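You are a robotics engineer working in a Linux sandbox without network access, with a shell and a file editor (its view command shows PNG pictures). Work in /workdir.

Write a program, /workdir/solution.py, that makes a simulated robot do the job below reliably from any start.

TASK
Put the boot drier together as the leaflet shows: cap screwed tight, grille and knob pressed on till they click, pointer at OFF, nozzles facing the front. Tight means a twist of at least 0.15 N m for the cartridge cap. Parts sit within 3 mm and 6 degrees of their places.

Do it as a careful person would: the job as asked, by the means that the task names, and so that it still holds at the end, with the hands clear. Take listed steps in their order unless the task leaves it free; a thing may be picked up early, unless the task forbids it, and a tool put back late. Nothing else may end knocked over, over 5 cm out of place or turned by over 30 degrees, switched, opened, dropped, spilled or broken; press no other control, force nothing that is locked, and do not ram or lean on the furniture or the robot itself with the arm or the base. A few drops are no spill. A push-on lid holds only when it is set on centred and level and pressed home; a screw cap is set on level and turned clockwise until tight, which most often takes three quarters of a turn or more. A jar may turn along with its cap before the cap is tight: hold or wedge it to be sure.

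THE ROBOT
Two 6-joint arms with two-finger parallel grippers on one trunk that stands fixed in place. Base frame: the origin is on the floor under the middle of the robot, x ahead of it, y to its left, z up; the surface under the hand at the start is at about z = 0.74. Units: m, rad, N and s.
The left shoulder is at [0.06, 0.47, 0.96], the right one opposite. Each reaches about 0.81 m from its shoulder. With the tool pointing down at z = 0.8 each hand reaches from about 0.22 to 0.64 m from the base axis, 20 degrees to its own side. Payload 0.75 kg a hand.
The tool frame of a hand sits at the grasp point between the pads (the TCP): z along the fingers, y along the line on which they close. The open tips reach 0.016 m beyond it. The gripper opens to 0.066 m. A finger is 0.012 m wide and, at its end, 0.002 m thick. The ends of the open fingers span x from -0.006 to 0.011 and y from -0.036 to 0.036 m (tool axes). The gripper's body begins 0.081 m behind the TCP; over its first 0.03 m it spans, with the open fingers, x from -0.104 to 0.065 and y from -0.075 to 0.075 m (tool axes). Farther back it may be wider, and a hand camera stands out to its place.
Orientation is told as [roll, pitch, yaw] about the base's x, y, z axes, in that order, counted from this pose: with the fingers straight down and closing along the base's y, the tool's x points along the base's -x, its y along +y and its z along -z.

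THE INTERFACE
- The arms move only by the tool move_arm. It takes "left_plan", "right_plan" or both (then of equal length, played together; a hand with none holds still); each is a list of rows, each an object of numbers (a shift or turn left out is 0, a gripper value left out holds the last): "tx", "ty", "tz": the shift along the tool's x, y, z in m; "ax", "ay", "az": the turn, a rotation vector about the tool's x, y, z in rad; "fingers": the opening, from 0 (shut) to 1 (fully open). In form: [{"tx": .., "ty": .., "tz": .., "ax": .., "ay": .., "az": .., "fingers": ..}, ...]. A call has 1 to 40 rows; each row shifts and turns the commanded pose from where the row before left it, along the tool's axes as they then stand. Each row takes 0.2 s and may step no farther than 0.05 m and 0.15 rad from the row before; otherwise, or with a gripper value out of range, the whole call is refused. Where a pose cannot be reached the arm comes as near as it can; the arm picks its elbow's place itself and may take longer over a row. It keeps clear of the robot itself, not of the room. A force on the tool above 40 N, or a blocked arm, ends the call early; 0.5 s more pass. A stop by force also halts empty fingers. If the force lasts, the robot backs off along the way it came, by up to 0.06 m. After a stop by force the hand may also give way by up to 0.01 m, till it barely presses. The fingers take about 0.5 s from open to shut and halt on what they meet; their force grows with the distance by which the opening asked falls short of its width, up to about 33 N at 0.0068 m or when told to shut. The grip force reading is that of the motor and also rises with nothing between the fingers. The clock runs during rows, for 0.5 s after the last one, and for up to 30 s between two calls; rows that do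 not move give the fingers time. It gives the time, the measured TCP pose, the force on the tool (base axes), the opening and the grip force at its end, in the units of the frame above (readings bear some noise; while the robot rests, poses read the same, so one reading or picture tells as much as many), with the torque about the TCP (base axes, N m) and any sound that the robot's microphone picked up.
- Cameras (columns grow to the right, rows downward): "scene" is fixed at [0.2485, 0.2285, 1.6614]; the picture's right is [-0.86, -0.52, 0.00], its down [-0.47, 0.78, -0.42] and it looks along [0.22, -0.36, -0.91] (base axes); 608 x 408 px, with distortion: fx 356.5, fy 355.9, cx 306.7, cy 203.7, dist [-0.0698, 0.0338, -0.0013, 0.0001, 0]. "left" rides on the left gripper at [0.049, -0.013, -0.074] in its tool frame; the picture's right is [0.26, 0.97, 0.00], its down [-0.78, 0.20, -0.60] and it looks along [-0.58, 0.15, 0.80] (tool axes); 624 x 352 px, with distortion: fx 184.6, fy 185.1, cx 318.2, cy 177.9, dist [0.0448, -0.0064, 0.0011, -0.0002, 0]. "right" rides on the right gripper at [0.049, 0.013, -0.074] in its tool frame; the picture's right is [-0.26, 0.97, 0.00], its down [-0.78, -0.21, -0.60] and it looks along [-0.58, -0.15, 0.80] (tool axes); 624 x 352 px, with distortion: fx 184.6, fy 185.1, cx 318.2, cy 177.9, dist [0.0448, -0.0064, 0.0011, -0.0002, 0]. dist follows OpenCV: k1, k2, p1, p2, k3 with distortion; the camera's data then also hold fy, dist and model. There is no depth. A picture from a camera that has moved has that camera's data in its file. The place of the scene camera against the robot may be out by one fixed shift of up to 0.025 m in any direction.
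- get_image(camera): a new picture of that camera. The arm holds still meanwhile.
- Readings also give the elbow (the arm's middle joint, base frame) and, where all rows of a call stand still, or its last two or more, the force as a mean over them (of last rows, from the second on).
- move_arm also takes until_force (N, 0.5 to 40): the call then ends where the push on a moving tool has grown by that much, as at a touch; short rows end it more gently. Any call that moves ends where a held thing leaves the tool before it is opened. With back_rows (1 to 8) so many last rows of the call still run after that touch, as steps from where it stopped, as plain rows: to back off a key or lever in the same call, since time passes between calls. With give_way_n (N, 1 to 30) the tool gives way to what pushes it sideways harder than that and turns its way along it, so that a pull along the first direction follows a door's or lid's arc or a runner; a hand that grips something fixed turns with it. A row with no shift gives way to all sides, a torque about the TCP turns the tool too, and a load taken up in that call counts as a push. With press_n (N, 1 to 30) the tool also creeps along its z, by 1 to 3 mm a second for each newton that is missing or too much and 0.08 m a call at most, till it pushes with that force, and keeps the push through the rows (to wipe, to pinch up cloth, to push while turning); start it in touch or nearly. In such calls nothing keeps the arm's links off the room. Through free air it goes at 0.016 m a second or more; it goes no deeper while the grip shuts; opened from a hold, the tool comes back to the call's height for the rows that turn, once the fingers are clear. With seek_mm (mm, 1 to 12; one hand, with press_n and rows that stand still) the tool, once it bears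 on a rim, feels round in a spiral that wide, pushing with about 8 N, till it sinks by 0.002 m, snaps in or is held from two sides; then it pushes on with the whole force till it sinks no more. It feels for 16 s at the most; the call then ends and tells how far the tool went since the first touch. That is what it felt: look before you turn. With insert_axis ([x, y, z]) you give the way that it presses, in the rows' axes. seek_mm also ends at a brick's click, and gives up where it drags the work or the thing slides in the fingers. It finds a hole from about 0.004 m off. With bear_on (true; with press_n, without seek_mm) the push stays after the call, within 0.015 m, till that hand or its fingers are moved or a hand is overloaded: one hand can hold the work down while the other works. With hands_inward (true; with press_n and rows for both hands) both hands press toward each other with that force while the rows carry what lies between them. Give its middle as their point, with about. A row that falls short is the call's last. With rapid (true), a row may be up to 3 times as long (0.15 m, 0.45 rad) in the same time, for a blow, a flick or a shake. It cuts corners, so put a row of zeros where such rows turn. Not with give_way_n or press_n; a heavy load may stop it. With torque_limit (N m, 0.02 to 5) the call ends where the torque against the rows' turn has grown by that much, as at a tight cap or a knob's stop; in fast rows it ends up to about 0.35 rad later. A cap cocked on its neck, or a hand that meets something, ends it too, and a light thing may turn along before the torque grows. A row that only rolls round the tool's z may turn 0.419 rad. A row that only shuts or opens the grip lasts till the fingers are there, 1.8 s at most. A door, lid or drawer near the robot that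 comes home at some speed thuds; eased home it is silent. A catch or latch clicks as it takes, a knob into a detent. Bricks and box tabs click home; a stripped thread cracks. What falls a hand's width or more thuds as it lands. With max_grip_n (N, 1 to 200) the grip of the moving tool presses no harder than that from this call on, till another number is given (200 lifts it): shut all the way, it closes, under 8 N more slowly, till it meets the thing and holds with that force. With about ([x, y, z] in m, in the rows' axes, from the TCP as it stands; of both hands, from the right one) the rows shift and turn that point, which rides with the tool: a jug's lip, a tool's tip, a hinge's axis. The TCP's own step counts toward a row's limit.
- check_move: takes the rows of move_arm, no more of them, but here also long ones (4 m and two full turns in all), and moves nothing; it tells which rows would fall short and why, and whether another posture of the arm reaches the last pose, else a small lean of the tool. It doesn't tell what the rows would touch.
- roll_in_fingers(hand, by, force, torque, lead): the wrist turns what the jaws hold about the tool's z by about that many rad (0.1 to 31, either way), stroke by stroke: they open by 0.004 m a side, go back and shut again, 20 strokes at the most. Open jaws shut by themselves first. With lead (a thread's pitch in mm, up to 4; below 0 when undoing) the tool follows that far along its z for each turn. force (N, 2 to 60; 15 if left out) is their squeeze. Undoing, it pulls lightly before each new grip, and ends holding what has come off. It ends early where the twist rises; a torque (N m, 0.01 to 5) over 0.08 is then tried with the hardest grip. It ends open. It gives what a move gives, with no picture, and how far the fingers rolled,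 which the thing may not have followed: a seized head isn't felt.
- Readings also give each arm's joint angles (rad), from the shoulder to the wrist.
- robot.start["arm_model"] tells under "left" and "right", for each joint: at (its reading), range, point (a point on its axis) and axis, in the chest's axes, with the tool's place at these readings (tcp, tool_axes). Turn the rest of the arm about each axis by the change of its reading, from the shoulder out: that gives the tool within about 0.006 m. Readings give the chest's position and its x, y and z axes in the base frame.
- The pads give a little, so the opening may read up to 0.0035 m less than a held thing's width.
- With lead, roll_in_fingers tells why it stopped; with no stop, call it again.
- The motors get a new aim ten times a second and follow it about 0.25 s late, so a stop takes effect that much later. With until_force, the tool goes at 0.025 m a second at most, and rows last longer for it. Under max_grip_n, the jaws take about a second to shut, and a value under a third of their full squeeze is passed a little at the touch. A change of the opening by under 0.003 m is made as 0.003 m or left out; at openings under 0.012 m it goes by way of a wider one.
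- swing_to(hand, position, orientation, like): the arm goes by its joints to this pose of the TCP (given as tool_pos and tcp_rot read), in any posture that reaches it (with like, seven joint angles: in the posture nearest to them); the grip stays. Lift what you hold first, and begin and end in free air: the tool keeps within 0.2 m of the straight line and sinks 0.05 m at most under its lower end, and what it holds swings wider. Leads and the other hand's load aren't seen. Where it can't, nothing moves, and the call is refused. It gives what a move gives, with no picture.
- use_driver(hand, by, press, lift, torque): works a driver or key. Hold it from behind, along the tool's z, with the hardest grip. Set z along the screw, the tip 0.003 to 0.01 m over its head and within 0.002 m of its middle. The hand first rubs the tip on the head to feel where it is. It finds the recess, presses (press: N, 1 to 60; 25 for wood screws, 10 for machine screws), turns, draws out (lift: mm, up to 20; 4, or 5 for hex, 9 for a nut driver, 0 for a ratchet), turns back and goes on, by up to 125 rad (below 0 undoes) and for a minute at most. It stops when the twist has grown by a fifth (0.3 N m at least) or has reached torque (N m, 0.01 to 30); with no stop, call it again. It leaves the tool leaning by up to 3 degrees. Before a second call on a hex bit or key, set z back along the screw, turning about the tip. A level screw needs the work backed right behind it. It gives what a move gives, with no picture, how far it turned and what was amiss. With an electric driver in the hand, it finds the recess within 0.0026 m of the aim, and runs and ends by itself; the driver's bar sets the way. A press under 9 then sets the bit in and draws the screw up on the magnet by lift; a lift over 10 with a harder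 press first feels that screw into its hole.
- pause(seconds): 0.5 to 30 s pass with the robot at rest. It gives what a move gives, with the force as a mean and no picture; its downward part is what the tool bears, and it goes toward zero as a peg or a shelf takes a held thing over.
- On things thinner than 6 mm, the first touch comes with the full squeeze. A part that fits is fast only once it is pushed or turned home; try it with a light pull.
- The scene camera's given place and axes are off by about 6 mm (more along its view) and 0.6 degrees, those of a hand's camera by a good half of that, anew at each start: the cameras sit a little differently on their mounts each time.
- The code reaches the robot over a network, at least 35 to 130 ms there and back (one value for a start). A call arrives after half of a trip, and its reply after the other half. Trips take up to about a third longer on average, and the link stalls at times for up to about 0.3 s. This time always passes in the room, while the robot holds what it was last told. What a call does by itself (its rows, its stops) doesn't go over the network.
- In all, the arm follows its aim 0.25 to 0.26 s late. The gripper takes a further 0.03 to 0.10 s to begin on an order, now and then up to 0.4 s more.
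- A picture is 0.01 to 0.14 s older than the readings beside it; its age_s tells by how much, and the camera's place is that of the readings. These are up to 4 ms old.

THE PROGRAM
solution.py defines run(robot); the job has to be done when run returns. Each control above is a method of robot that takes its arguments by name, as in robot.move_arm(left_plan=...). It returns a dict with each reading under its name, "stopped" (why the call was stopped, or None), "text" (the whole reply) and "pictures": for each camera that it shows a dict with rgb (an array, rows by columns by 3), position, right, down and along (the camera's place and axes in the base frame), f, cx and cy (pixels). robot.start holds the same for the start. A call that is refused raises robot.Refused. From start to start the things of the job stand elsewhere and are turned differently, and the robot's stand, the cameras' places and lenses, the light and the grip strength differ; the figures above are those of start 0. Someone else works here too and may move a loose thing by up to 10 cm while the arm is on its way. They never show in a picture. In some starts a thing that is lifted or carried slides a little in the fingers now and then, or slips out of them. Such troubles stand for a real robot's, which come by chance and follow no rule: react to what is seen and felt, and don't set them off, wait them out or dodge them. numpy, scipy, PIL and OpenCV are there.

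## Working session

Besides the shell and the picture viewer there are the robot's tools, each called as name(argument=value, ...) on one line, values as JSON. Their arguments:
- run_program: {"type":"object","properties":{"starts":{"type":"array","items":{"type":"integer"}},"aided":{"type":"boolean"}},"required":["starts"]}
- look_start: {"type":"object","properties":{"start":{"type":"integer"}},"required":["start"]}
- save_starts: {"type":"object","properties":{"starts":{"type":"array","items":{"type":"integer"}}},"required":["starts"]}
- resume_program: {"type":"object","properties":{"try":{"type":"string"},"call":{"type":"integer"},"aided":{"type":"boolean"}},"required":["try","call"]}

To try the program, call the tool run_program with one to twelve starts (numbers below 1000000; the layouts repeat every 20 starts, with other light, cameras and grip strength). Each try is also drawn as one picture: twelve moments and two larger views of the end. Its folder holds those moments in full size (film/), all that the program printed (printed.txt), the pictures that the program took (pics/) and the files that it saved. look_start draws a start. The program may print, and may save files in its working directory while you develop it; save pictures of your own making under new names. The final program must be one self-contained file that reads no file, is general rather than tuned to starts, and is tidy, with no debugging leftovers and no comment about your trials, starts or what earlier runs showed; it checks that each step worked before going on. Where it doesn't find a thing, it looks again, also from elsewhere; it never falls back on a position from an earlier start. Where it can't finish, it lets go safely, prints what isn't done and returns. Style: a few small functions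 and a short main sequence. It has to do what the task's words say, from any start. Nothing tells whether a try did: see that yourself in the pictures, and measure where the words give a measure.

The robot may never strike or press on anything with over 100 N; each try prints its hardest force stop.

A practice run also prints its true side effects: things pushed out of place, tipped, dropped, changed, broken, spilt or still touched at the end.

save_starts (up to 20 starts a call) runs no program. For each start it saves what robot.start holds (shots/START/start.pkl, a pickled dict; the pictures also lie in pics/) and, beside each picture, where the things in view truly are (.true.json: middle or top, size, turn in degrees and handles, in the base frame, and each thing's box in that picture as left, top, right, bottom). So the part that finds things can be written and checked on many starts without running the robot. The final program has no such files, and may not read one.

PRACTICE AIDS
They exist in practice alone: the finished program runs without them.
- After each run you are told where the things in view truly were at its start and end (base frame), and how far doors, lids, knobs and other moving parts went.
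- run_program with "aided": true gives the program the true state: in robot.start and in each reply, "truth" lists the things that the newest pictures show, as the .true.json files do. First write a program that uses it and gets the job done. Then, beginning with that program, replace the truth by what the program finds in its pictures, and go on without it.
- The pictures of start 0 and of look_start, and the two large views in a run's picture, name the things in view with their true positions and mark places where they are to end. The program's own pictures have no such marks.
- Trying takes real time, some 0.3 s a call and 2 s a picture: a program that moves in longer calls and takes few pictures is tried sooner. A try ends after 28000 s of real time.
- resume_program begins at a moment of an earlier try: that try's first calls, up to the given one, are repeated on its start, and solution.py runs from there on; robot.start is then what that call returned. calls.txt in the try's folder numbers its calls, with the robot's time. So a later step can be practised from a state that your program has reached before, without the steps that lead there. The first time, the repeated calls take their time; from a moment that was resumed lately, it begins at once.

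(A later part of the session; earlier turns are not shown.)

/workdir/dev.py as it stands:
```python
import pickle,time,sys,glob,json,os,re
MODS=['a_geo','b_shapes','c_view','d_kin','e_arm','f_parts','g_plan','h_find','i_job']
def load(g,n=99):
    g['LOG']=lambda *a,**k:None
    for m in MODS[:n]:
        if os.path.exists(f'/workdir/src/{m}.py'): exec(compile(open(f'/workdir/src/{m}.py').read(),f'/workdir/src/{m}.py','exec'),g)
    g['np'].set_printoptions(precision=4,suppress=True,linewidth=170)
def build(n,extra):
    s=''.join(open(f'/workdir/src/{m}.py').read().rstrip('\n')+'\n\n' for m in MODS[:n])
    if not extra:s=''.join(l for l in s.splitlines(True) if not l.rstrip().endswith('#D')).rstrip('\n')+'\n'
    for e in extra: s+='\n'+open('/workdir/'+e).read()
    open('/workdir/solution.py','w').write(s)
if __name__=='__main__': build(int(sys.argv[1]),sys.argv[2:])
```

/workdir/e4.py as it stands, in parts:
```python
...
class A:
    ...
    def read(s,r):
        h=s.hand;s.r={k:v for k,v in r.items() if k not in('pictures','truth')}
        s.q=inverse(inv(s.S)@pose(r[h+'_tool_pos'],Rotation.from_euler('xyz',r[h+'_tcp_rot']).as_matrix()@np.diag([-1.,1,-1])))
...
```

```bash
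cd /workdir && grep -n -A60 "^ *[0-9]* grille" runs/024_start108/log.txt | grep -v -E " (at|sight|settle) " | cut -c1-200 | head -60; echo; grep -h askew runs/02[034]_*/log.txt | cut -c1-100 | awk '{ $1=""; print }' | head -120
```

```text
38: 59 grille left angle 0 w 51 h 8 aside 0 ahead 0 lean -15 open 66 cost 0.7 to [  0.   40.1  60.3 180. ]
48- 70    shut 50.1 of 51.0
49- 73    held 0.80 650 [-0.1  0.1 -0.  -0.2  0.1 -0.1] slid 0.80 650 [-0.1  0.1 -0.  -0.2  0.2 -0.1]  #11
50- 73    drier 0.75 536 [-1.2  0.6  1.2  0.5  0.  -0. ]
51- 75    held 0.83 650 [-0.  -0.   0.  -0.1 -0.  -0. ] slid 0.83 650 [ 0.  -0.   0.  -0.1 -0.  -0. ]  #12
52- 75    drier 0.69 561 [-1.3  0.5  1.1  0.4  0.1 -0.1]
57- 81    dip [ 1.5  0.7 -5.6] [-10.8, 15.9, 2.6]
58- 82    held 0.88 648 [-0.  -0.  -0.   0.3 -0.1 -0. ] slid 0.88 648 [-0.  -0.  -0.   0.3 -0.2 -0. ]  #13
59- 82    drier 0.70 605 [-1.3  0.5  1.1  0.3  0.1 -0.1]
60- 82    askew -0.5 [-1.4 -0.8  4.4  0.1 -0.1 -0.5]
61- 83    press 14 [-2.9 42.8 83.4] [-3.4, 6.5, 18.8] False
62- 84    press 22 [-2.8 43.  83.2] [-0.7, 7.0, 24.2] False
63- 85    press 30 [-2.5 43.5 82.8] [-4.7, 11.5, 32.2] False
64- 88    on top right angle 210 w 0 h 23 aside 0 ahead 0 lean 0 open 0
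65- 91    drier 0.80 633 [-1.4  0.4  0.3  0.1 -0.1  0.1]
66- 91    after 0.63 428 [-0.7 -1.3  0.3  0.  -1.3 -0.7] other 0.94 422 [-3.  -1.4  1.1 -0.1 -4.8 -0.6] #14
67- 93    drier 0.81 638 [-1.4  0.5  0.8  0.2 -0.1 -0. ]
68- 93    after 0.65 389 [-0.7 -1.4  0.1  0.1 -1.  -0.6] other 0.93 384 [-2.9 -1.5  1.  -0.  -4.7 -0.5] #15
69- 93 >>> Trying again: the grille doesn't sit right for pressing
70: 93 grille left angle 180 w 51 h 8 aside -8 ahead 0 lean 22 open 66 cost 0.6 to [  0.   40.1  60.3 180. ]
80-105    shut 50.1 of 51.0
81-108    held 0.89 616 [ 0.7 -0.  -0.2  0.   0.1  0.1] slid 0.89 617 [ 0.8 -0.  -0.2  0.   0.1  0.1]  #20
82-108    drier 0.68 483 [-1.2  0.3  0.4 -0.3 -0.1 -0.3]
83-110    held 0.88 616 [-0.2 -0.   0.1 -0.   0.  -0.1] slid 0.88 617 [-0.2 -0.   0.1 -0.   0.  -0.1]  #21
84-110    drier 0.65 476 [-0.8  0.9  0.6 -0.3  0.  -0.2]
89-115    dip [-1.2  1.8 -5.8] [-11.8, 14.0, 2.0]
90-116    held 0.92 618 [ 0.1  0.  -0.1  0.  -0.1  0. ] slid 0.92 615 [ 0.2  0.  -0.1  0.  -0.1  0. ]  #22
91-116    drier 0.68 441 [-1.   1.   0.8 -0.3  0.1 -0.1]
92-116    askew 0.1 [ 0.9 -1.6  4.2 -0.3 -0.1  0.1]
93-117       [move_arm] heard: snap
94-117    press 14 [-10.4  41.7  83.7] [-6.8, 9.7, 19.2] True
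95-121    drier 0.75 536 [-0.2  1.1  0.4 -0.2  0.2 -0.2]
96-121    after 0.93 402 [ 0.3  0.3  0.7 -0.2  0.2  0.2] other 0.93 402 [ 0.4  0.3  0.8 -0.3  0.1  0.2] #23
97-121 cartridge left angle 0 w 25 h 44 aside 0 ahead 0 lean 0 open 41 cost 0.0 to [-97. -40.  30.   0.]
107-132    shut 23.5 of 25.0
108-135    held 0.66 101 [ 0.3  0.4  0.6 -0.2  0.4  0.1] slid 0.63 104 [-2.6 -0.2  4.   0.2 -2.4  0. ]  #28
109-135    drier 0.84 430 [-1.4  1.1  0.8  0.   0.1 -0.2]
110-137    held 0.70 100 [ 0.2  0.2 -0.1 -0.5  0.2  0. ] slid 0.69 105 [-0.8 -0.4  0.9  0.1 -1.   0.1]  #29
111-137    drier 0.84 445 [-1.3  1.3  0.8  0.1  0.1 -0.2]
113-139    dip [ 0.8 -0.5 -7.9] [0.2, -1.8, 3.8]
114-141    lower 1.7 [1.5, -2.0, 14.3]
115-144    drier 0.82 622 [-1.1  1.1  1.   0.   0.2 -0.2]
116-144    after 0.94 50 [ 0.1  0.3  0.3  0.   0.1 -0. ] other 0.95 50 [-0.3  0.6  0.8  0.5  0.3  0. ] #30
117-144 cap left angle 0 w 42 h 17 aside -2 ahead 0 lean 0 open 58 cost 0.0 to [-97.  -40.   60.5  15. ]
127-155    shut 40.5 of 42.0
128-158    held 0.65 157 [-0.   0.2  0.4 -0.1 -0.2 -0.1] slid 0.65 157 [-0.1  0.2  0.5 -0.2 -0.2 -0.1]  #35
129-158    drier 0.88 606 [-1.   1.3  1.3  0.   0.2 -0.2]
130-160    held 0.69 157 [-0.  -0.2  0.1  0.2 -0.3  0.1] slid 0.70 157 [-0.  -0.2  0.1  0.3 -0.3  0. ]  #36

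 askew 0.0 [ 0.9 -0.2 7.2 -0.1 -0.2 0. ]
 askew -0.1 [ 0.2 0. 1.6 0.4 0.8 -0.1]
 askew 0.1 [ 0.2 -0.3 3.3 0.7 -0. 0.1]
 askew -0.1 [-0. -0.3 1. 0.6 0.1 -0.1]
 askew 0.1 [-1.1 -1.4 7.4 0.2 0.3 0.1]
 askew -0.3 [ 0.7 -0.4 3.3 -0.3 -0.1 -0.3]
 askew 1.0 [ 0.1 0.1 -0.1 -0.7 -0.3 1. ]
 askew -0.5 [ 0.8 -0.9 1. -2. -6.6 -0.6]
 askew 1.0 [-0.8 -0.1 1.2 -1.4 0.8 1.1]
 askew -5.0 [ 1.3 -1.5 5.2 -15.2 -14.2 -6.9]
 askew 0.2 [ 1.3 -1.4 5.7 -16.5 -13. -1.7]
 askew 0.1 [-0. -0.7 4.1 -0. 0.4 0.1]
 askew 0.9 [-0.7 0.2 2.4 1.8 -1.5 0.9]
 askew 0.3 [0.4 0.4 1.9 0. 0.8 0.3]
 askew 0.4 [-1.1 0.8 4.6 0.3 -0.4 0.4]
 askew -0.0 [-0.7 -0. 3.8 -0. 0.1 -0. ]
 askew -0.1 [ 0.5 -0.8 5. -0. -0.2 -0.1]
 askew -0.0 [-0.9 0.5 5. 0. 0. -0. ]
 askew 0.1 [ 0.2 -0.3 1.3 0.5 0.3 0.1]
 askew 0.2 [ 0.7 -0.8 4.5 -0.1 -0.2 0.2]
 askew -0.5 [ 0.1 -0.1 0.3 0. 0.7 -0.5]
 askew 1.0 [-0.1 -0.3 1.7 1.6 -0.1 1. ]
 askew -0.2 [ 0.2 -0. 3.5 -0.2 -0.1 -0.2]
 askew 0.4 [ 0.3 -0.6 3.8 -0.1 -0.3 0.4]
 askew 0.0 [ 0.3 -0.1 0.4 -0.2 0.2 0. ]
 askew 0.0 [-0.2 0.3 7. 0.1 0.1 0. ]
 askew -0.9 [ 0.1 -1.4 2.2 -0.2 -0.3 -0.9]
 askew -0.2 [-1.2 -2. 4.5 -0.4 0.7 -0.2]
 askew 0.1 [ 0.8 -0.9 5. 0. -0. 0.1]
 askew 0.0 [ 0.6 -0.5 3.2 0.3 0. 0. ]
 askew -0.2 [ 0.4 -0.7 0.4 0.3 -0.1 -0.2]
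 askew 0.2 [-0.1 -1. 6.1 0.5 0.5 0.2]
 askew 0.5 [ 0.5 -0.6 -0.5 0.5 -0.3 0.5]
 askew 0.0 [ 0.2 -0.1 7.2 0.1 0.2 0. ]
 askew 0.3 [ 0.6 -1. 4.5 -0. -0.4 0.3]
 askew 0.1 [ 0.3 1.2 5.1 0.1 -0.2 0.1]
 askew -0.3 [ 0.9 -0.9 4.3 -0.1 -0.2 -0.3]
 askew 0.7 [-0.1 -0.5 0.8 -0.2 -0.3 0.7]
 askew 3.4 [ 0.1 -0.6 0.6 -0.9 -0.6 3.4]
 askew 0.1 [ 0. -0.6 1.7 -1.5 -0.5 0.1]
 askew -1.0 [ 0.3 0.1 1.7 0.6 -0.2 -1. ]
 askew -1.8 [ 0.2 0. 1.9 0.7 -0.3 -1.8]
 askew -0.2 [ 0.3 -0. 2.1 0.7 -0.5 -0.2]
 askew -0.1 [ 0.1 0.1 1.8 1.2 0.1 -0.1]
 askew -0.2 [-1. 0.9 4.5 -0.2 0.1 -0.2]
 askew -0.1 [ 0.4 -0.5 0.5 0.5 0.4 -0.1]
 askew -0.2 [ 0. -0.4 0.4 0.5 0.1 -0.2]
 askew -0.6 [ 0. -0.4 0.3 0.6 -0.5 -0.6]
 askew -0.5 [-1.4 -0.8 4.4 0.1 -0.1 -0.5]
 askew 0.1 [ 0.9 -1.6 4.2 -0.3 -0.1 0.1]
 askew -0.1 [ 0.4 -0.8 3.1 -0.6 -0.1 -0.1]
 askew -0.2 [ 0.2 -0.9 0.9 -0.7 -0. -0.2]
 askew 0.2 [ 0.2 -0.9 0.8 -0.7 0. 0.2]
 askew 2.5 [-1.3 -0. 1.7 0.3 -0.4 2.5]
 askew -0.0 [-0.9 0. 1.7 -0.4 -0.2 -0. ]
 askew -0.2 [-1.4 0.4 2. -0.2 -0.1 -0.2]
 askew -0.1 [-1.4 0.5 2.1 -0.2 -0.1 -0.1]
 askew -0.3 [-0.2 -0.8 1.2 -0. 0.4 -0.3]
 askew -0.5 [-0.4 -0.9 1.2 0.1 0.5 -0.5]
 askew -0.4 [-0.4 -0.8 1. 0.2 0.2 -0.4]
 askew -0.5 [ 0.1 0.8 4.1 -0.3 -0.5 -0.5]
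 askew 1.6 [ 0.5 -1.4 1.8 -7.7 0. 1.6]
 askew 0.1 [ 0.2 -1.7 5.2 -8.7 -1.8 -0.1]
 askew -0.1 [ 0.8 -1.6 2. -7.3 -0.8 -0.2]
 askew -0.6 [ 0.8 -1.4 1. -5.4 -0.8 -0.6]
 askew -0.1 [ 0.5 -0.6 4. -0.3 0.1 -0.1]
 askew -0.2 [ 0.3 -0.7 0.7 -0. -0. -0.2]
 askew 0.1 [-0. -0.7 0.5 -0. 0.1 0.1]
 askew -0.0 [-0. -0.7 0.4 -0. 0.1 -0. ]
 askew 0.0 [ 0.4 -0.5 5.6 -0.2 0. 0. ]
 askew 0.3 [ 0.9 -0.8 2.2 -0.3 0. 0.3]
 askew 0.5 [ 0.8 -0.3 1.2 -0.2 0. 0.5]
 askew 0.5 [ 0.8 -0.3 1.2 -0.2 0. 0.5]
 askew -0.3 [ 1.4 0.9 4.4 0.5 -0.3 -0.3]
 askew 0.2 [ 0.1 -0.6 1.1 0.2 -0.4 0.2]
 askew 0.1 [ 0.2 -0.5 1.2 0.5 -0.3 0.1]
 askew 0.0 [ 0.3 -0.5 1.3 0.6 -0.5 0. ]
 askew 0.2 [-0.3 -0. 3.9 -0. 0.2 0.2]
 askew -0.7 [-0. 0.2 1.1 -1.1 -0. -0.7]
 askew -0.6 [-0.2 0.1 1.3 -1.5 0.1 -0.6]
 askew 0.1 [-0.1 -0.7 2.3 -0.2 -0. 0.1]
```

```bash
cd /workdir && python3 dev.py 9 dbg.py && python3 -c "import ast;ast.parse(open('solution.py').read())"
```

```text
(no output)
```

run_program(starts=[125,127,121,120,122,124,126,129,130,134])

```text
start 125: the program ran to its end; ended at 731 s after 391 calls; force stops 0; side effects: none; picture: runs/025_start125/film.png
truly, at the start (base frame, m): boot drier base middle [0.412, -0.001, 0.775], turned -87.0 degrees; pleated air filter middle [0.295, 0.224, 0.75], turned -82.0 degrees; scent cartridge middle [0.228, 0.195, 0.765], turned 17.0 degrees; drip catcher middle [0.364, -0.233, 0.749], turned -90.0 degrees; air duct middle [0.557, -0.121, 0.819], turned -175.0 degrees; shoe nozzle middle [0.45, 0.216, 0.774], turned -85.0 degrees; air duct middle [0.547, 0.106, 0.819], turned 97.0 degrees; shoe nozzle middle [0.443, -0.196, 0.774], turned -67.0 degrees; duct brace middle [0.277, 0.041, 0.747], turned -94.0 degrees; filter grille middle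 [0.375, 0.231, 0.747], turned -83.0 degrees; cartridge cap middle [0.465, 0.29, 0.753], turned -81.0 degrees; timer knob middle [0.292, -0.21, 0.75], turned -157.0 degrees; green lace strap middle [0.295, 0.387, 0.757], turned -90.0 degrees; white lace strap middle [0.335, 0.387, 0.757], turned -90.0 degrees; red lace strap middle [0.375, 0.387, 0.757], turned -90.0 degrees; blue lace strap middle [0.415, 0.387, 0.757], turned -90.0 degrees
truly, at the end (base frame, m): boot drier base middle [0.413, -0.001, 0.775], turned -87.0 degrees; pleated air filter middle [0.452, 0.001, 0.799], turned 93.0 degrees; drip catcher middle [0.372, -0.003, 0.802], turned 93.0 degrees; air duct middle [0.457, -0.079, 0.853], turned -87.0 degrees; shoe nozzle middle [0.446, 0.08, 0.947], turned -86.0 degrees; air duct middle [0.448, 0.081, 0.853], turned 93.0 degrees; shoe nozzle middle [0.455, -0.079, 0.947], turned -87.0 degrees; duct brace middle [0.452, 0.0, 0.906], turned 93.0 degrees; filter grille middle [0.452, 0.001, 0.808], turned -88.0 degrees; cartridge cap middle [0.367, 0.094, 0.814], turned -165.0 degrees; timer knob middle [0.374, -0.1, 0.811], turned -87.0 degrees; tongue of the washed left trainer middle [0.411, 0.502, 0.828], turned to -0.0 degrees (shut 0.0, open 50.0); green lace strap middle [0.295, 0.387, 0.757], turned -90.0 degrees; white lace strap middle [0.335, 0.387, 0.757], turned -90.0 degrees; red polish tin middle [0.285, -0.365, 0.748], turned -90.0 degrees; brown box left front ear middle [0.311, -0.467, 0.741], turned to -0.0 degrees (shut 90.0, open 0.0)
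truly, parts that move: tongue of the washed left trainer turns from 0 (shut) to 50 (open) degrees: -0 at the start, -0 to -0 on the way, -0 at the end; brown box left back ear turns from 90 (shut) to 0 (open) degrees: 0 at the start, 0 to 0 on the way, 0 at the end; brown box left front ear turns from 90 (shut) to 0 (open) degrees: -0 at the start, -0 to -0 on the way, -0 at the end
Trying again: the knob doesn't sit right for pressing
calls 388 real 774 s cpu 72 MB 304
The boot drier is put together.

start 127: the program ran to its end; ended at 875 s after 452 calls; force stops 0; side effects: none; picture: runs/025_start127/film.png
truly, at the start (base frame, m): boot drier base middle [0.464, -0.069, 0.775], turned -91.0 degrees; pleated air filter middle [0.32, 0.122, 0.75], turned -87.0 degrees; scent cartridge middle [0.558, 0.134, 0.765], turned 87.0 degrees; drip catcher middle [0.408, -0.304, 0.749], turned -97.0 degrees; air duct middle [0.601, 0.04, 0.819], turned 72.0 degrees; shoe nozzle middle [0.497, 0.113, 0.774], turned -111.0 degrees; air duct middle [0.589, -0.344, 0.819], turned 115.0 degrees; shoe nozzle middle [0.497, -0.312, 0.774], turned -56.0 degrees; duct brace middle [0.313, -0.115, 0.747], turned -82.0 degrees; filter grille middle [0.405, 0.137, 0.747], turned -106.0 degrees; cartridge cap middle [0.488, 0.188, 0.753], turned -77.0 degrees; timer knob middle [0.324, -0.289, 0.75], turned -137.0 degrees; suede brush middle [0.418, -0.465, 0.749], turned -90.0 degrees; red polish tin middle [0.335, -0.465, 0.748], turned -90.0 degrees; spare laces middle [0.495, -0.465, 0.748], turned -90.0 degrees; brown box left front ear middle [0.36, -0.567, 0.741], turned to -0.0 degrees (shut 90.0, open 0.0)
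truly, at the end (base frame, m): boot drier base middle [0.463, -0.07, 0.775], turned -90.0 degrees; pleated air filter middle [0.503, -0.07, 0.799], turned -90.0 degrees; drip catcher middle [0.423, -0.07, 0.802], turned -90.0 degrees; air duct middle [0.504, 0.01, 0.853], turned 90.0 degrees; shoe nozzle middle [0.501, 0.01, 0.947], turned -90.0 degrees; air duct middle [0.504, -0.15, 0.853], turned -90.0 degrees; shoe nozzle middle [0.501, -0.15, 0.947], turned -90.0 degrees; duct brace middle [0.504, -0.069, 0.906], turned 90.0 degrees; filter grille middle [0.503, -0.07, 0.808], turned -90.0 degrees; cartridge cap middle [0.424, 0.028, 0.814], turned 118.0 degrees; timer knob middle [0.419, -0.166, 0.811], turned -91.0 degrees; tongue of the washed left trainer middle [0.462, 0.402, 0.828], turned to -0.0 degrees (shut 0.0, open 50.0); red polish tin middle [0.335, -0.465, 0.748], turned -90.0 degrees; green lace strap middle [0.345, 0.287, 0.757], turned -90.0 degrees; suede brush middle [0.418, -0.465, 0.749], turned -90.0 degrees; white lace strap middle [0.385, 0.287, 0.757], turned -90.0 degrees
truly, parts that move: brown box left front ear turns from 90 (shut) to 0 (open) degrees: -0 at the start, -0 to -0 on the way, -0 at the end; tongue of the washed left trainer turns from 0 (shut) to 50 (open) degrees: -0 at the start, -0 to -0 on the way, -0 at the end; brown box left side turns from 90 (shut) to 0 (open) degrees: 0 at the start, 0 to 0 on the way, 0 at the end; brown box left lid wing turns from 90 (shut) to 0 (open) degrees: 0 at the start, 0 to 0 on the way, 0 at the end; brown box left back ear turns from 90 (shut) to 0 (open) degrees: 0 at the start, 0 to 0 on the way, 0 at the end
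Trying again: the air duct is not in the fingers
calls 449 real 928 s cpu 94 MB 299
The boot drier is put together.

start 121: the program ran to its end; ended at 797 s after 411 calls; force stops 0; side effects: none; picture: runs/025_start121/film.png
truly, at the start (base frame, m): boot drier base middle [0.37, 0.055, 0.775], turned -89.0 degrees; pleated air filter middle [0.234, 0.344, 0.75], turned 92.0 degrees; scent cartridge middle [0.543, 0.34, 0.765], turned -81.0 degrees; drip catcher middle [0.331, -0.175, 0.749], turned 108.0 degrees; air duct middle [0.336, 0.347, 0.819], turned -177.0 degrees; shoe nozzle middle [0.394, 0.247, 0.774], turned 135.0 degrees; air duct middle [0.508, -0.201, 0.819], turned -139.0 degrees; shoe nozzle middle [0.414, -0.163, 0.774], turned -84.0 degrees; duct brace middle [0.237, 0.164, 0.747], turned -87.0 degrees; filter grille middle [0.309, 0.254, 0.747], turned -76.0 degrees; cartridge cap middle [0.446, 0.335, 0.753], turned 159.0 degrees; timer knob middle [0.219, -0.152, 0.75], turned -174.0 degrees; suede brush middle [0.318, -0.315, 0.749], turned -90.0 degrees; spare laces middle [0.395, -0.315, 0.748], turned -90.0 degrees; red polish tin middle [0.235, -0.315, 0.748], turned -90.0 degrees; suede eraser middle [0.472, -0.315, 0.748], turned -90.0 degrees
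truly, at the end (base frame, m): boot drier base middle [0.37, 0.054, 0.775], turned -89.0 degrees; pleated air filter middle [0.41, 0.054, 0.799], turned -89.0 degrees; drip catcher middle [0.33, 0.054, 0.802], turned -89.0 degrees; air duct middle [0.409, 0.134, 0.853], turned 91.0 degrees; shoe nozzle middle [0.407, 0.135, 0.947], turned -89.0 degrees; air duct middle [0.411, -0.026, 0.853], turned -89.0 degrees; shoe nozzle middle [0.409, -0.027, 0.947], turned -89.0 degrees; duct brace middle [0.41, 0.054, 0.906], turned -89.0 degrees; filter grille middle [0.41, 0.055, 0.808], turned 91.0 degrees; cartridge cap middle [0.328, 0.15, 0.814], turned 165.0 degrees; timer knob middle [0.328, -0.044, 0.811], turned -89.0 degrees; tongue of the washed left trainer middle [0.361, 0.552, 0.828], turned to -0.0 degrees (shut 0.0, open 50.0); green lace strap middle [0.245, 0.437, 0.757], turned -90.0 degrees; white lace strap middle [0.285, 0.437, 0.757], turned -90.0 degrees; red lace strap middle [0.325, 0.437, 0.757], turned -90.0 degrees; brown box left front ear middle [0.261, -0.417, 0.741], turned to -0.0 degrees (shut 90.0, open 0.0)
truly, parts that move: tongue of the washed left trainer turns from 0 (shut) to 50 (open) degrees: -0 at the start, -0 to -0 on the way, -0 at the end; brown box left front ear turns from 90 (shut) to 0 (open) degrees: -0 at the start, -0 to -0 on the way, -0 at the end; brown box wall top turns from 90 (shut) to 0 (open) degrees: -0 at the start, -0 to -0 on the way, -0 at the end; brown box left back ear turns from 90 (shut) to 0 (open) degrees: 0 at the start, 0 to 0 on the way, 0 at the end; brown box left lid wing turns from 90 (shut) to 0 (open) degrees: 0 at the start, 0 to 0 on the way, 0 at the end; brown box left side turns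 from 90 (shut) to 0 (open) degrees: 0 at the start, 0 to 0 on the way, 0 at the end
calls 408 real 914 s cpu 125 MB 296
The boot drier is put together.

start 120: the program ran to its end; ended at 776 s after 338 calls; force stops 1, the hardest at 42 N; side effects: none; picture: runs/025_start120/film.png
truly, at the start (base frame, m): boot drier base middle [0.446, -0.02, 0.775], turned -89.0 degrees; pleated air filter middle [0.321, 0.188, 0.75], turned -82.0 degrees; scent cartridge middle [0.594, 0.187, 0.765], turned -43.0 degrees; drip catcher middle [0.43, -0.224, 0.749], turned -165.0 degrees; air duct middle [0.399, 0.251, 0.819], turned -130.0 degrees; shoe nozzle middle [0.507, 0.172, 0.774], turned -148.0 degrees; air duct middle [0.556, -0.335, 0.819], turned -178.0 degrees; shoe nozzle middle [0.519, -0.211, 0.774], turned -92.0 degrees; duct brace middle [0.587, -0.104, 0.747], turned -94.0 degrees; filter grille middle [0.418, 0.17, 0.747], turned -90.0 degrees; cartridge cap middle [0.577, 0.133, 0.753], turned -90.0 degrees; timer knob middle [0.338, -0.263, 0.75], turned -142.0 degrees; green lace strap middle [0.345, 0.337, 0.757], turned -90.0 degrees; white lace strap middle [0.385, 0.337, 0.757], turned -90.0 degrees; red lace strap middle [0.425, 0.337, 0.757], turned -90.0 degrees; blue lace strap middle [0.465, 0.337, 0.757], turned -90.0 degrees
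truly, at the end (base frame, m): boot drier base middle [0.448, -0.02, 0.775], turned -89.0 degrees; pleated air filter middle [0.489, -0.02, 0.799], turned 91.0 degrees; drip catcher middle [0.445, -0.119, 0.809], turned -115.0 degrees; air duct middle [0.399, 0.251, 0.819], turned -130.0 degrees; shoe nozzle middle [0.559, 0.23, 0.774], turned -151.0 degrees; air duct middle [0.556, -0.335, 0.819], turned -178.0 degrees; shoe nozzle middle [0.519, -0.211, 0.774], turned -92.0 degrees; duct brace middle [0.587, -0.104, 0.747], turned -94.0 degrees; filter grille middle [0.488, -0.019, 0.808], turned -89.0 degrees; cartridge cap middle [0.407, 0.077, 0.814], turned 58.0 degrees; timer knob middle [0.338, -0.263, 0.75], turned -142.0 degrees; tongue of the washed left trainer middle [0.462, 0.452, 0.828], turned to -0.0 degrees (shut 0.0, open 50.0); green lace strap middle [0.345, 0.337, 0.757], turned -90.0 degrees; red polish tin middle [0.335, -0.415, 0.748], turned -90.0 degrees; white lace strap middle [0.385, 0.337, 0.757], turned -90.0 degrees; red lace strap middle [0.425, 0.337, 0.757], turned -90.0 degrees
truly, parts that move: tongue of the washed left trainer turns from 0 (shut) to 50 (open) degrees: -0 at the start, -0 to -0 on the way, -0 at the end; brown box left side turns from 90 (shut) to 0 (open) degrees: 0 at the start, 0 to 0 on the way, 0 at the end; brown box left back ear turns from 90 (shut) to 0 (open) degrees: 0 at the start, 0 to 0 on the way, 0 at the end; brown box left front ear turns from 90 (shut) to 0 (open) degrees: -0 at the start, -0 to -0 on the way, -0 at the end; brown box left lid wing turns from 90 (shut) to 0 (open) degrees: 0 at the start, 0 to 0 on the way, 0 at the end; brown box front wall turns from 90 (shut) to 0 (open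) degrees: -0 at the start, -0 to -0 on the way, -0 at the end
Trying again: the fingers missed the grille
Trying again: the drip catcher is not in the fingers
Stopped: the drip catcher is not to be found
calls 337 real 859 s cpu 157 MB 329
Not done: drip catcher, knob, air duct, air duct, brace, shoe nozzle, shoe nozzle

start 122: the program ran to its end; ended at 777 s after 398 calls; force stops 1, the hardest at 40 N; side effects: none; picture: runs/025_start122/film.png
truly, at the start (base frame, m): boot drier base middle [0.362, -0.018, 0.775], turned -90.0 degrees; pleated air filter middle [0.501, 0.029, 0.75], turned -121.0 degrees; scent cartridge middle [0.489, 0.247, 0.765], turned 166.0 degrees; drip catcher middle [0.318, -0.225, 0.749], turned -92.0 degrees; air duct middle [0.509, 0.148, 0.819], turned -87.0 degrees; shoe nozzle middle [0.428, 0.176, 0.774], turned -116.0 degrees; air duct middle [0.478, -0.326, 0.819], turned 53.0 degrees; shoe nozzle middle [0.394, -0.248, 0.774], turned -75.0 degrees; duct brace middle [0.235, 0.035, 0.747], turned -93.0 degrees; filter grille middle [0.325, 0.205, 0.747], turned -99.0 degrees; cartridge cap middle [0.4, 0.243, 0.753], turned -90.0 degrees; timer knob middle [0.203, -0.23, 0.75], turned 74.0 degrees; spare laces middle [0.395, -0.415, 0.748], turned -90.0 degrees; suede brush middle [0.318, -0.415, 0.749], turned -90.0 degrees; suede eraser middle [0.472, -0.415, 0.748], turned -90.0 degrees; red polish tin middle [0.235, -0.415, 0.748], turned -90.0 degrees
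truly, at the end (base frame, m): boot drier base middle [0.352, -0.022, 0.775], turned -90.0 degrees; pleated air filter middle [0.392, -0.022, 0.799], turned -91.0 degrees; drip catcher middle [0.313, -0.022, 0.802], turned -90.0 degrees; air duct middle [0.393, 0.057, 0.853], turned -90.0 degrees; shoe nozzle middle [0.391, 0.057, 0.947], turned -90.0 degrees; air duct middle [0.392, -0.103, 0.853], turned 90.0 degrees; shoe nozzle middle [0.39, -0.103, 0.947], turned -90.0 degrees; duct brace middle [0.392, -0.023, 0.906], turned 90.0 degrees; filter grille middle [0.392, -0.023, 0.808], turned 90.0 degrees; cartridge cap middle [0.313, 0.075, 0.814], turned 128.0 degrees; timer knob middle [0.308, -0.119, 0.811], turned -91.0 degrees; tongue of the washed left trainer middle [0.362, 0.452, 0.828], turned to -0.0 degrees (shut 0.0, open 50.0); red polish tin middle [0.235, -0.415, 0.748], turned -90.0 degrees; green lace strap middle [0.245, 0.337, 0.757], turned -90.0 degrees; white lace strap middle [0.285, 0.337, 0.757], turned -90.0 degrees; suede brush middle [0.318, -0.415, 0.749], turned -90.0 degrees
truly, parts that move: tongue of the washed left trainer turns from 0 (shut) to 50 (open) degrees: -0 at the start, -0 to -0 on the way, -0 at the end; brown box left front ear turns from 90 (shut) to 0 (open) degrees: -0 at the start, -0 to -0 on the way, -0 at the end; brown box left back ear turns from 90 (shut) to 0 (open) degrees: 0 at the start, 0 to 0 on the way, 0 at the end
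Trying again: the hand doesn't get to the filter
Trying again: the left hand stopped: stopped in row 5 (left hand): the force on the tool passed its limit at 40 N (the readings are from after the stop); the commanded pose is now the measured one
Trying again: the shoe nozzle is no longer where it was
calls 395 real 909 s cpu 104 MB 304
The boot drier is put together.

start 124: the program ran to its end; ended at 746 s after 385 calls; force stops 0; side effects: none; picture: runs/025_start124/film.png
truly, at the start (base frame, m): boot drier base middle [0.415, 0.015, 0.775], turned -90.0 degrees; pleated air filter middle [0.552, 0.066, 0.75], turned 164.0 degrees; scent cartridge middle [0.289, 0.215, 0.765], turned -141.0 degrees; drip catcher middle [0.37, -0.237, 0.749], turned -71.0 degrees; air duct middle [0.55, 0.242, 0.819], turned -83.0 degrees; shoe nozzle middle [0.473, 0.215, 0.774], turned 166.0 degrees; air duct middle [0.518, -0.25, 0.819], turned 171.0 degrees; shoe nozzle middle [0.525, -0.167, 0.774], turned 148.0 degrees; duct brace middle [0.264, 0.034, 0.747], turned -86.0 degrees; filter grille middle [0.37, 0.253, 0.747], turned -100.0 degrees; cartridge cap middle [0.458, 0.295, 0.753], turned -92.0 degrees; timer knob middle [0.269, -0.192, 0.75], turned -173.0 degrees; white lace strap middle [0.335, 0.387, 0.757], turned -90.0 degrees; red lace strap middle [0.375, 0.387, 0.757], turned -90.0 degrees; green lace strap middle [0.295, 0.387, 0.757], turned -90.0 degrees; blue lace strap middle [0.415, 0.387, 0.757], turned -90.0 degrees
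truly, at the end (base frame, m): boot drier base middle [0.417, 0.015, 0.775], turned -90.0 degrees; pleated air filter middle [0.457, 0.014, 0.799], turned 90.0 degrees; drip catcher middle [0.377, 0.015, 0.802], turned 90.0 degrees; air duct middle [0.458, 0.094, 0.853], turned -90.0 degrees; shoe nozzle middle [0.455, 0.093, 0.947], turned -91.0 degrees; air duct middle [0.456, -0.066, 0.853], turned -90.0 degrees; shoe nozzle middle [0.454, -0.066, 0.947], turned -90.0 degrees; duct brace middle [0.457, 0.014, 0.906], turned 90.0 degrees; filter grille middle [0.457, 0.014, 0.808], turned 89.0 degrees; cartridge cap middle [0.377, 0.112, 0.814], turned 170.0 degrees; timer knob middle [0.372, -0.082, 0.811], turned -88.0 degrees; tongue of the washed left trainer middle [0.412, 0.502, 0.828], turned to -0.0 degrees (shut 0.0, open 50.0); green lace strap middle [0.295, 0.387, 0.757], turned -90.0 degrees; white lace strap middle [0.335, 0.387, 0.757], turned -90.0 degrees; red polish tin middle [0.285, -0.365, 0.748], turned -90.0 degrees; red lace strap middle [0.375, 0.387, 0.757], turned -90.0 degrees
truly, parts that move: tongue of the washed left trainer turns from 0 (shut) to 50 (open) degrees: -0 at the start, -0 to -0 on the way, -0 at the end; brown box left front ear turns from 90 (shut) to 0 (open) degrees: -0 at the start, -0 to -0 on the way, -0 at the end; brown box left side turns from 90 (shut) to 0 (open) degrees: 0 at the start, 0 to 0 on the way, 0 at the end; brown box left back ear turns from 90 (shut) to 0 (open) degrees: 0 at the start, 0 to 0 on the way, 0 at the end; brown box left lid wing turns from 90 (shut) to 0 (open) degrees: 0 at the start, 0 to 0 on the way, 0 at the end
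calls 382 real 808 s cpu 81 MB 305
The boot drier is put together.

start 126: the program ran to its end; ended at 764 s after 404 calls; force stops 0; side effects: none; picture: runs/025_start126/film.png
truly, at the start (base frame, m): boot drier base middle [0.368, 0.021, 0.775], turned -88.0 degrees; pleated air filter middle [0.214, 0.171, 0.75], turned -77.0 degrees; scent cartridge middle [0.504, 0.062, 0.765], turned 41.0 degrees; drip catcher middle [0.339, -0.225, 0.749], turned -89.0 degrees; air duct middle [0.303, 0.299, 0.819], turned 75.0 degrees; shoe nozzle middle [0.466, 0.21, 0.774], turned 174.0 degrees; air duct middle [0.507, -0.099, 0.819], turned 77.0 degrees; shoe nozzle middle [0.425, -0.199, 0.774], turned 53.0 degrees; duct brace middle [0.214, -0.007, 0.747], turned -95.0 degrees; filter grille middle [0.325, 0.211, 0.747], turned -175.0 degrees; cartridge cap middle [0.379, 0.289, 0.753], turned 11.0 degrees; timer knob middle [0.264, -0.157, 0.75], turned 84.0 degrees; leaflet middle [0.634, 0.015, 0.88], turned -90.0 degrees; suede brush middle [0.318, -0.365, 0.749], turned -90.0 degrees; spare laces middle [0.395, -0.365, 0.748], turned -90.0 degrees; red polish tin middle [0.235, -0.365, 0.748], turned -90.0 degrees
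truly, at the end (base frame, m): boot drier base middle [0.368, 0.02, 0.775], turned -88.0 degrees; pleated air filter middle [0.408, 0.022, 0.799], turned 92.0 degrees; drip catcher middle [0.329, 0.019, 0.802], turned -88.0 degrees; air duct middle [0.405, 0.101, 0.853], turned -88.0 degrees; shoe nozzle middle [0.403, 0.102, 0.947], turned -88.0 degrees; air duct middle [0.412, -0.058, 0.853], turned 92.0 degrees; shoe nozzle middle [0.409, -0.059, 0.947], turned -88.0 degrees; duct brace middle [0.409, 0.022, 0.906], turned 92.0 degrees; filter grille middle [0.408, 0.022, 0.808], turned -88.0 degrees; cartridge cap middle [0.324, 0.116, 0.814], turned 69.0 degrees; timer knob middle [0.329, -0.078, 0.811], turned -86.0 degrees; tongue of the washed left trainer middle [0.362, 0.502, 0.828], turned to -0.0 degrees (shut 0.0, open 50.0); green lace strap middle [0.245, 0.387, 0.757], turned -90.0 degrees; white lace strap middle [0.285, 0.387, 0.757], turned -90.0 degrees; red lace strap middle [0.325, 0.387, 0.757], turned -90.0 degrees; red polish tin middle [0.235, -0.365, 0.748], turned -90.0 degrees
truly, parts that move: tongue of the washed left trainer turns from 0 (shut) to 50 (open) degrees: -0 at the start, -0 to -0 on the way, -0 at the end; brown box left side turns from 90 (shut) to 0 (open) degrees: 0 at the start, 0 to 0 on the way, 0 at the end; brown box left back ear turns from 90 (shut) to 0 (open) degrees: 0 at the start, 0 to 0 on the way, 0 at the end
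Trying again: the filter is no longer where it was
calls 401 real 850 s cpu 80 MB 302
The boot drier is put together.

start 129: the program ran to its end; ended at 835 s after 447 calls; force stops 0; side effects: none; picture: runs/025_start129/film.png
truly, at the start (base frame, m): boot drier base middle [0.462, 0.07, 0.775], turned -91.0 degrees; pleated air filter middle [0.336, 0.29, 0.75], turned -90.0 degrees; scent cartridge middle [0.588, 0.16, 0.765], turned -48.0 degrees; drip catcher middle [0.4, -0.22, 0.749], turned -16.0 degrees; air duct middle [0.596, 0.028, 0.819], turned 120.0 degrees; shoe nozzle middle [0.511, 0.272, 0.774], turned -130.0 degrees; air duct middle [0.562, -0.243, 0.819], turned -3.0 degrees; shoe nozzle middle [0.516, -0.115, 0.774], turned -51.0 degrees; duct brace middle [0.326, 0.04, 0.747], turned -84.0 degrees; filter grille middle [0.404, 0.279, 0.747], turned -96.0 degrees; cartridge cap middle [0.5, 0.343, 0.753], turned -90.0 degrees; timer knob middle [0.431, -0.127, 0.75], turned -43.0 degrees; red polish tin middle [0.335, -0.315, 0.748], turned -90.0 degrees; green lace strap middle [0.345, 0.437, 0.757], turned -90.0 degrees; white lace strap middle [0.385, 0.437, 0.757], turned -90.0 degrees; suede brush middle [0.418, -0.315, 0.749], turned -90.0 degrees
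truly, at the end (base frame, m): boot drier base middle [0.462, 0.07, 0.775], turned -91.0 degrees; pleated air filter middle [0.502, 0.07, 0.799], turned 90.0 degrees; drip catcher middle [0.422, 0.071, 0.802], turned 90.0 degrees; air duct middle [0.503, 0.15, 0.853], turned 89.0 degrees; shoe nozzle middle [0.5, 0.15, 0.947], turned -91.0 degrees; air duct middle [0.501, -0.009, 0.853], turned -91.0 degrees; shoe nozzle middle [0.498, -0.009, 0.947], turned -91.0 degrees; duct brace middle [0.502, 0.07, 0.906], turned -91.0 degrees; filter grille middle [0.502, 0.07, 0.808], turned 89.0 degrees; cartridge cap middle [0.423, 0.168, 0.814], turned -171.0 degrees; timer knob middle [0.417, -0.026, 0.811], turned -90.0 degrees; green lace strap middle [0.345, 0.437, 0.757], turned -90.0 degrees; tongue of the washed left trainer middle [0.462, 0.552, 0.828], turned to -0.0 degrees (shut 0.0, open 50.0); white lace strap middle [0.385, 0.437, 0.757], turned -90.0 degrees; brown box left front ear middle [0.36, -0.417, 0.741], turned to -0.0 degrees (shut 90.0, open 0.0); red polish tin middle [0.335, -0.315, 0.748], turned -90.0 degrees
truly, parts that move: tongue of the washed left trainer turns from 0 (shut) to 50 (open) degrees: -0 at the start, -0 to -0 on the way, -0 at the end; brown box left front ear turns from 90 (shut) to 0 (open) degrees: -0 at the start, -0 to -0 on the way, -0 at the end; brown box inner wall turns from 90 (shut) to 0 (open) degrees: 0 at the start, 0 to 0 on the way, 0 at the end; brown box wall top turns from 90 (shut) to 0 (open) degrees: -0 at the start, -0 to -0 on the way, -0 at the end; brown box left side turns from 90 (shut) to 0 (open) degrees: 0 at the start, 0 to 0 on the way, 0 at the end; brown box left back ear turns from 90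 (shut) to 0 (open) degrees: 0 at the start, 0 to 0 on the way, 0 at the end
Trying again: the knob is no longer where it was
Trying again: the knob doesn't sit right for pressing
Trying again: the shoe nozzle is no longer where it was
calls 444 real 912 s cpu 96 MB 307
The boot drier is put together.

start 130: the program ran to its end; ended at 742 s after 363 calls; force stops 0; side effects: none; picture: runs/025_start130/film.png
truly, at the start (base frame, m): boot drier base middle [0.373, 0.078, 0.775], turned -89.0 degrees; pleated air filter middle [0.226, 0.265, 0.75], turned -71.0 degrees; scent cartridge middle [0.503, 0.054, 0.765], turned 82.0 degrees; drip catcher middle [0.305, -0.164, 0.749], turned 88.0 degrees; air duct middle [0.503, 0.183, 0.819], turned 150.0 degrees; shoe nozzle middle [0.464, 0.263, 0.774], turned 71.0 degrees; air duct middle [0.502, -0.124, 0.819], turned 132.0 degrees; shoe nozzle middle [0.411, -0.105, 0.774], turned -79.0 degrees; duct brace middle [0.217, 0.059, 0.747], turned -86.0 degrees; filter grille middle [0.325, 0.282, 0.747], turned 96.0 degrees; cartridge cap middle [0.397, 0.335, 0.753], turned -95.0 degrees; timer knob middle [0.225, -0.104, 0.75], turned -120.0 degrees; leaflet middle [0.634, 0.077, 0.88], turned -91.0 degrees; blue lace strap middle [0.365, 0.437, 0.757], turned -90.0 degrees; yellow lace strap middle [0.405, 0.437, 0.757], turned -90.0 degrees; red lace strap middle [0.325, 0.437, 0.757], turned -90.0 degrees
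truly, at the end (base frame, m): boot drier base middle [0.373, 0.078, 0.775], turned -89.0 degrees; pleated air filter middle [0.413, 0.079, 0.799], turned 91.0 degrees; drip catcher middle [0.333, 0.077, 0.802], turned -89.0 degrees; air duct middle [0.411, 0.158, 0.853], turned 91.0 degrees; shoe nozzle middle [0.409, 0.159, 0.947], turned -89.0 degrees; air duct middle [0.415, -0.001, 0.853], turned 92.0 degrees; shoe nozzle middle [0.413, -0.001, 0.947], turned -89.0 degrees; duct brace middle [0.413, 0.079, 0.906], turned 92.0 degrees; filter grille middle [0.413, 0.079, 0.808], turned 91.0 degrees; cartridge cap middle [0.331, 0.174, 0.814], turned 113.0 degrees; timer knob middle [0.331, -0.02, 0.811], turned -89.0 degrees; tongue of the washed left trainer middle [0.362, 0.552, 0.828], turned to -0.0 degrees (shut 0.0, open 50.0); green lace strap middle [0.245, 0.437, 0.757], turned -90.0 degrees; white lace strap middle [0.285, 0.437, 0.757], turned -90.0 degrees; red lace strap middle [0.325, 0.437, 0.757], turned -90.0 degrees; brown box left front ear middle [0.26, -0.417, 0.741], turned to -0.0 degrees (shut 90.0, open 0.0)
truly, parts that move: tongue of the washed left trainer turns from 0 (shut) to 50 (open) degrees: -0 at the start, -0 to -0 on the way, -0 at the end; brown box left front ear turns from 90 (shut) to 0 (open) degrees: -0 at the start, -0 to -0 on the way, -0 at the end; brown box wall top turns from 90 (shut) to 0 (open) degrees: -0 at the start, -0 to -0 on the way, -0 at the end; brown box left back ear turns from 90 (shut) to 0 (open) degrees: 0 at the start, 0 to 0 on the way, 0 at the end; brown box inner wall turns from 90 (shut) to 0 (open) degrees: 0 at the start, 0 to 0 on the way, 0 at the end
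calls 362 real 857 s cpu 112 MB 310
The boot drier is put together.

start 134: the program ran to its end; ended at 783 s after 416 calls; force stops 0; side effects: none; picture: runs/025_start134/film.png
truly, at the start (base frame, m): boot drier base middle [0.392, -0.041, 0.775], turned -92.0 degrees; pleated air filter middle [0.226, 0.205, 0.75], turned -78.0 degrees; scent cartridge middle [0.462, 0.194, 0.765], turned 113.0 degrees; drip catcher middle [0.367, -0.267, 0.749], turned -85.0 degrees; air duct middle [0.571, 0.23, 0.819], turned -72.0 degrees; shoe nozzle middle [0.395, 0.172, 0.774], turned 36.0 degrees; air duct middle [0.473, -0.34, 0.819], turned 131.0 degrees; shoe nozzle middle [0.478, -0.225, 0.774], turned -64.0 degrees; duct brace middle [0.234, -0.025, 0.747], turned -82.0 degrees; filter grille middle [0.313, 0.182, 0.747], turned -82.0 degrees; cartridge cap middle [0.392, 0.245, 0.753], turned -88.0 degrees; timer knob middle [0.238, -0.243, 0.75], turned -144.0 degrees; spare laces middle [0.395, -0.415, 0.748], turned -90.0 degrees; suede eraser middle [0.472, -0.415, 0.748], turned -90.0 degrees; suede brush middle [0.318, -0.415, 0.749], turned -90.0 degrees; leaflet middle [0.621, -0.032, 0.88], turned -86.0 degrees
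truly, at the end (base frame, m): boot drier base middle [0.391, -0.04, 0.775], turned -92.0 degrees; pleated air filter middle [0.431, -0.042, 0.799], turned 88.0 degrees; drip catcher middle [0.352, -0.038, 0.802], turned -92.0 degrees; air duct middle [0.434, 0.039, 0.853], turned -92.0 degrees; shoe nozzle middle [0.432, 0.039, 0.947], turned -92.0 degrees; air duct middle [0.429, -0.121, 0.853], turned -92.0 degrees; shoe nozzle middle [0.427, -0.121, 0.947], turned -92.0 degrees; duct brace middle [0.432, -0.04, 0.906], turned -92.0 degrees; filter grille middle [0.431, -0.041, 0.808], turned -91.0 degrees; cartridge cap middle [0.354, 0.058, 0.814], turned -111.0 degrees; timer knob middle [0.344, -0.136, 0.811], turned -91.0 degrees; tongue of the washed left trainer middle [0.362, 0.452, 0.828], turned to -0.0 degrees (shut 0.0, open 50.0); red polish tin middle [0.235, -0.415, 0.748], turned -90.0 degrees; green lace strap middle [0.245, 0.337, 0.757], turned -90.0 degrees; white lace strap middle [0.285, 0.337, 0.757], turned -90.0 degrees; suede brush middle [0.318, -0.415, 0.749], turned -90.0 degrees
truly, parts that move: tongue of the washed left trainer turns from 0 (shut) to 50 (open) degrees: -0 at the start, -0 to -0 on the way, -0 at the end; brown box left back ear turns from 90 (shut) to 0 (open) degrees: 0 at the start, 0 to 0 on the way, 0 at the end; brown box left side turns from 90 (shut) to 0 (open) degrees: 0 at the start, 0 to 0 on the way, 0 at the end
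Trying again: the right hand stopped: there is no clear way
calls 413 real 940 s cpu 125 MB 304
The boot drier is put together.
```

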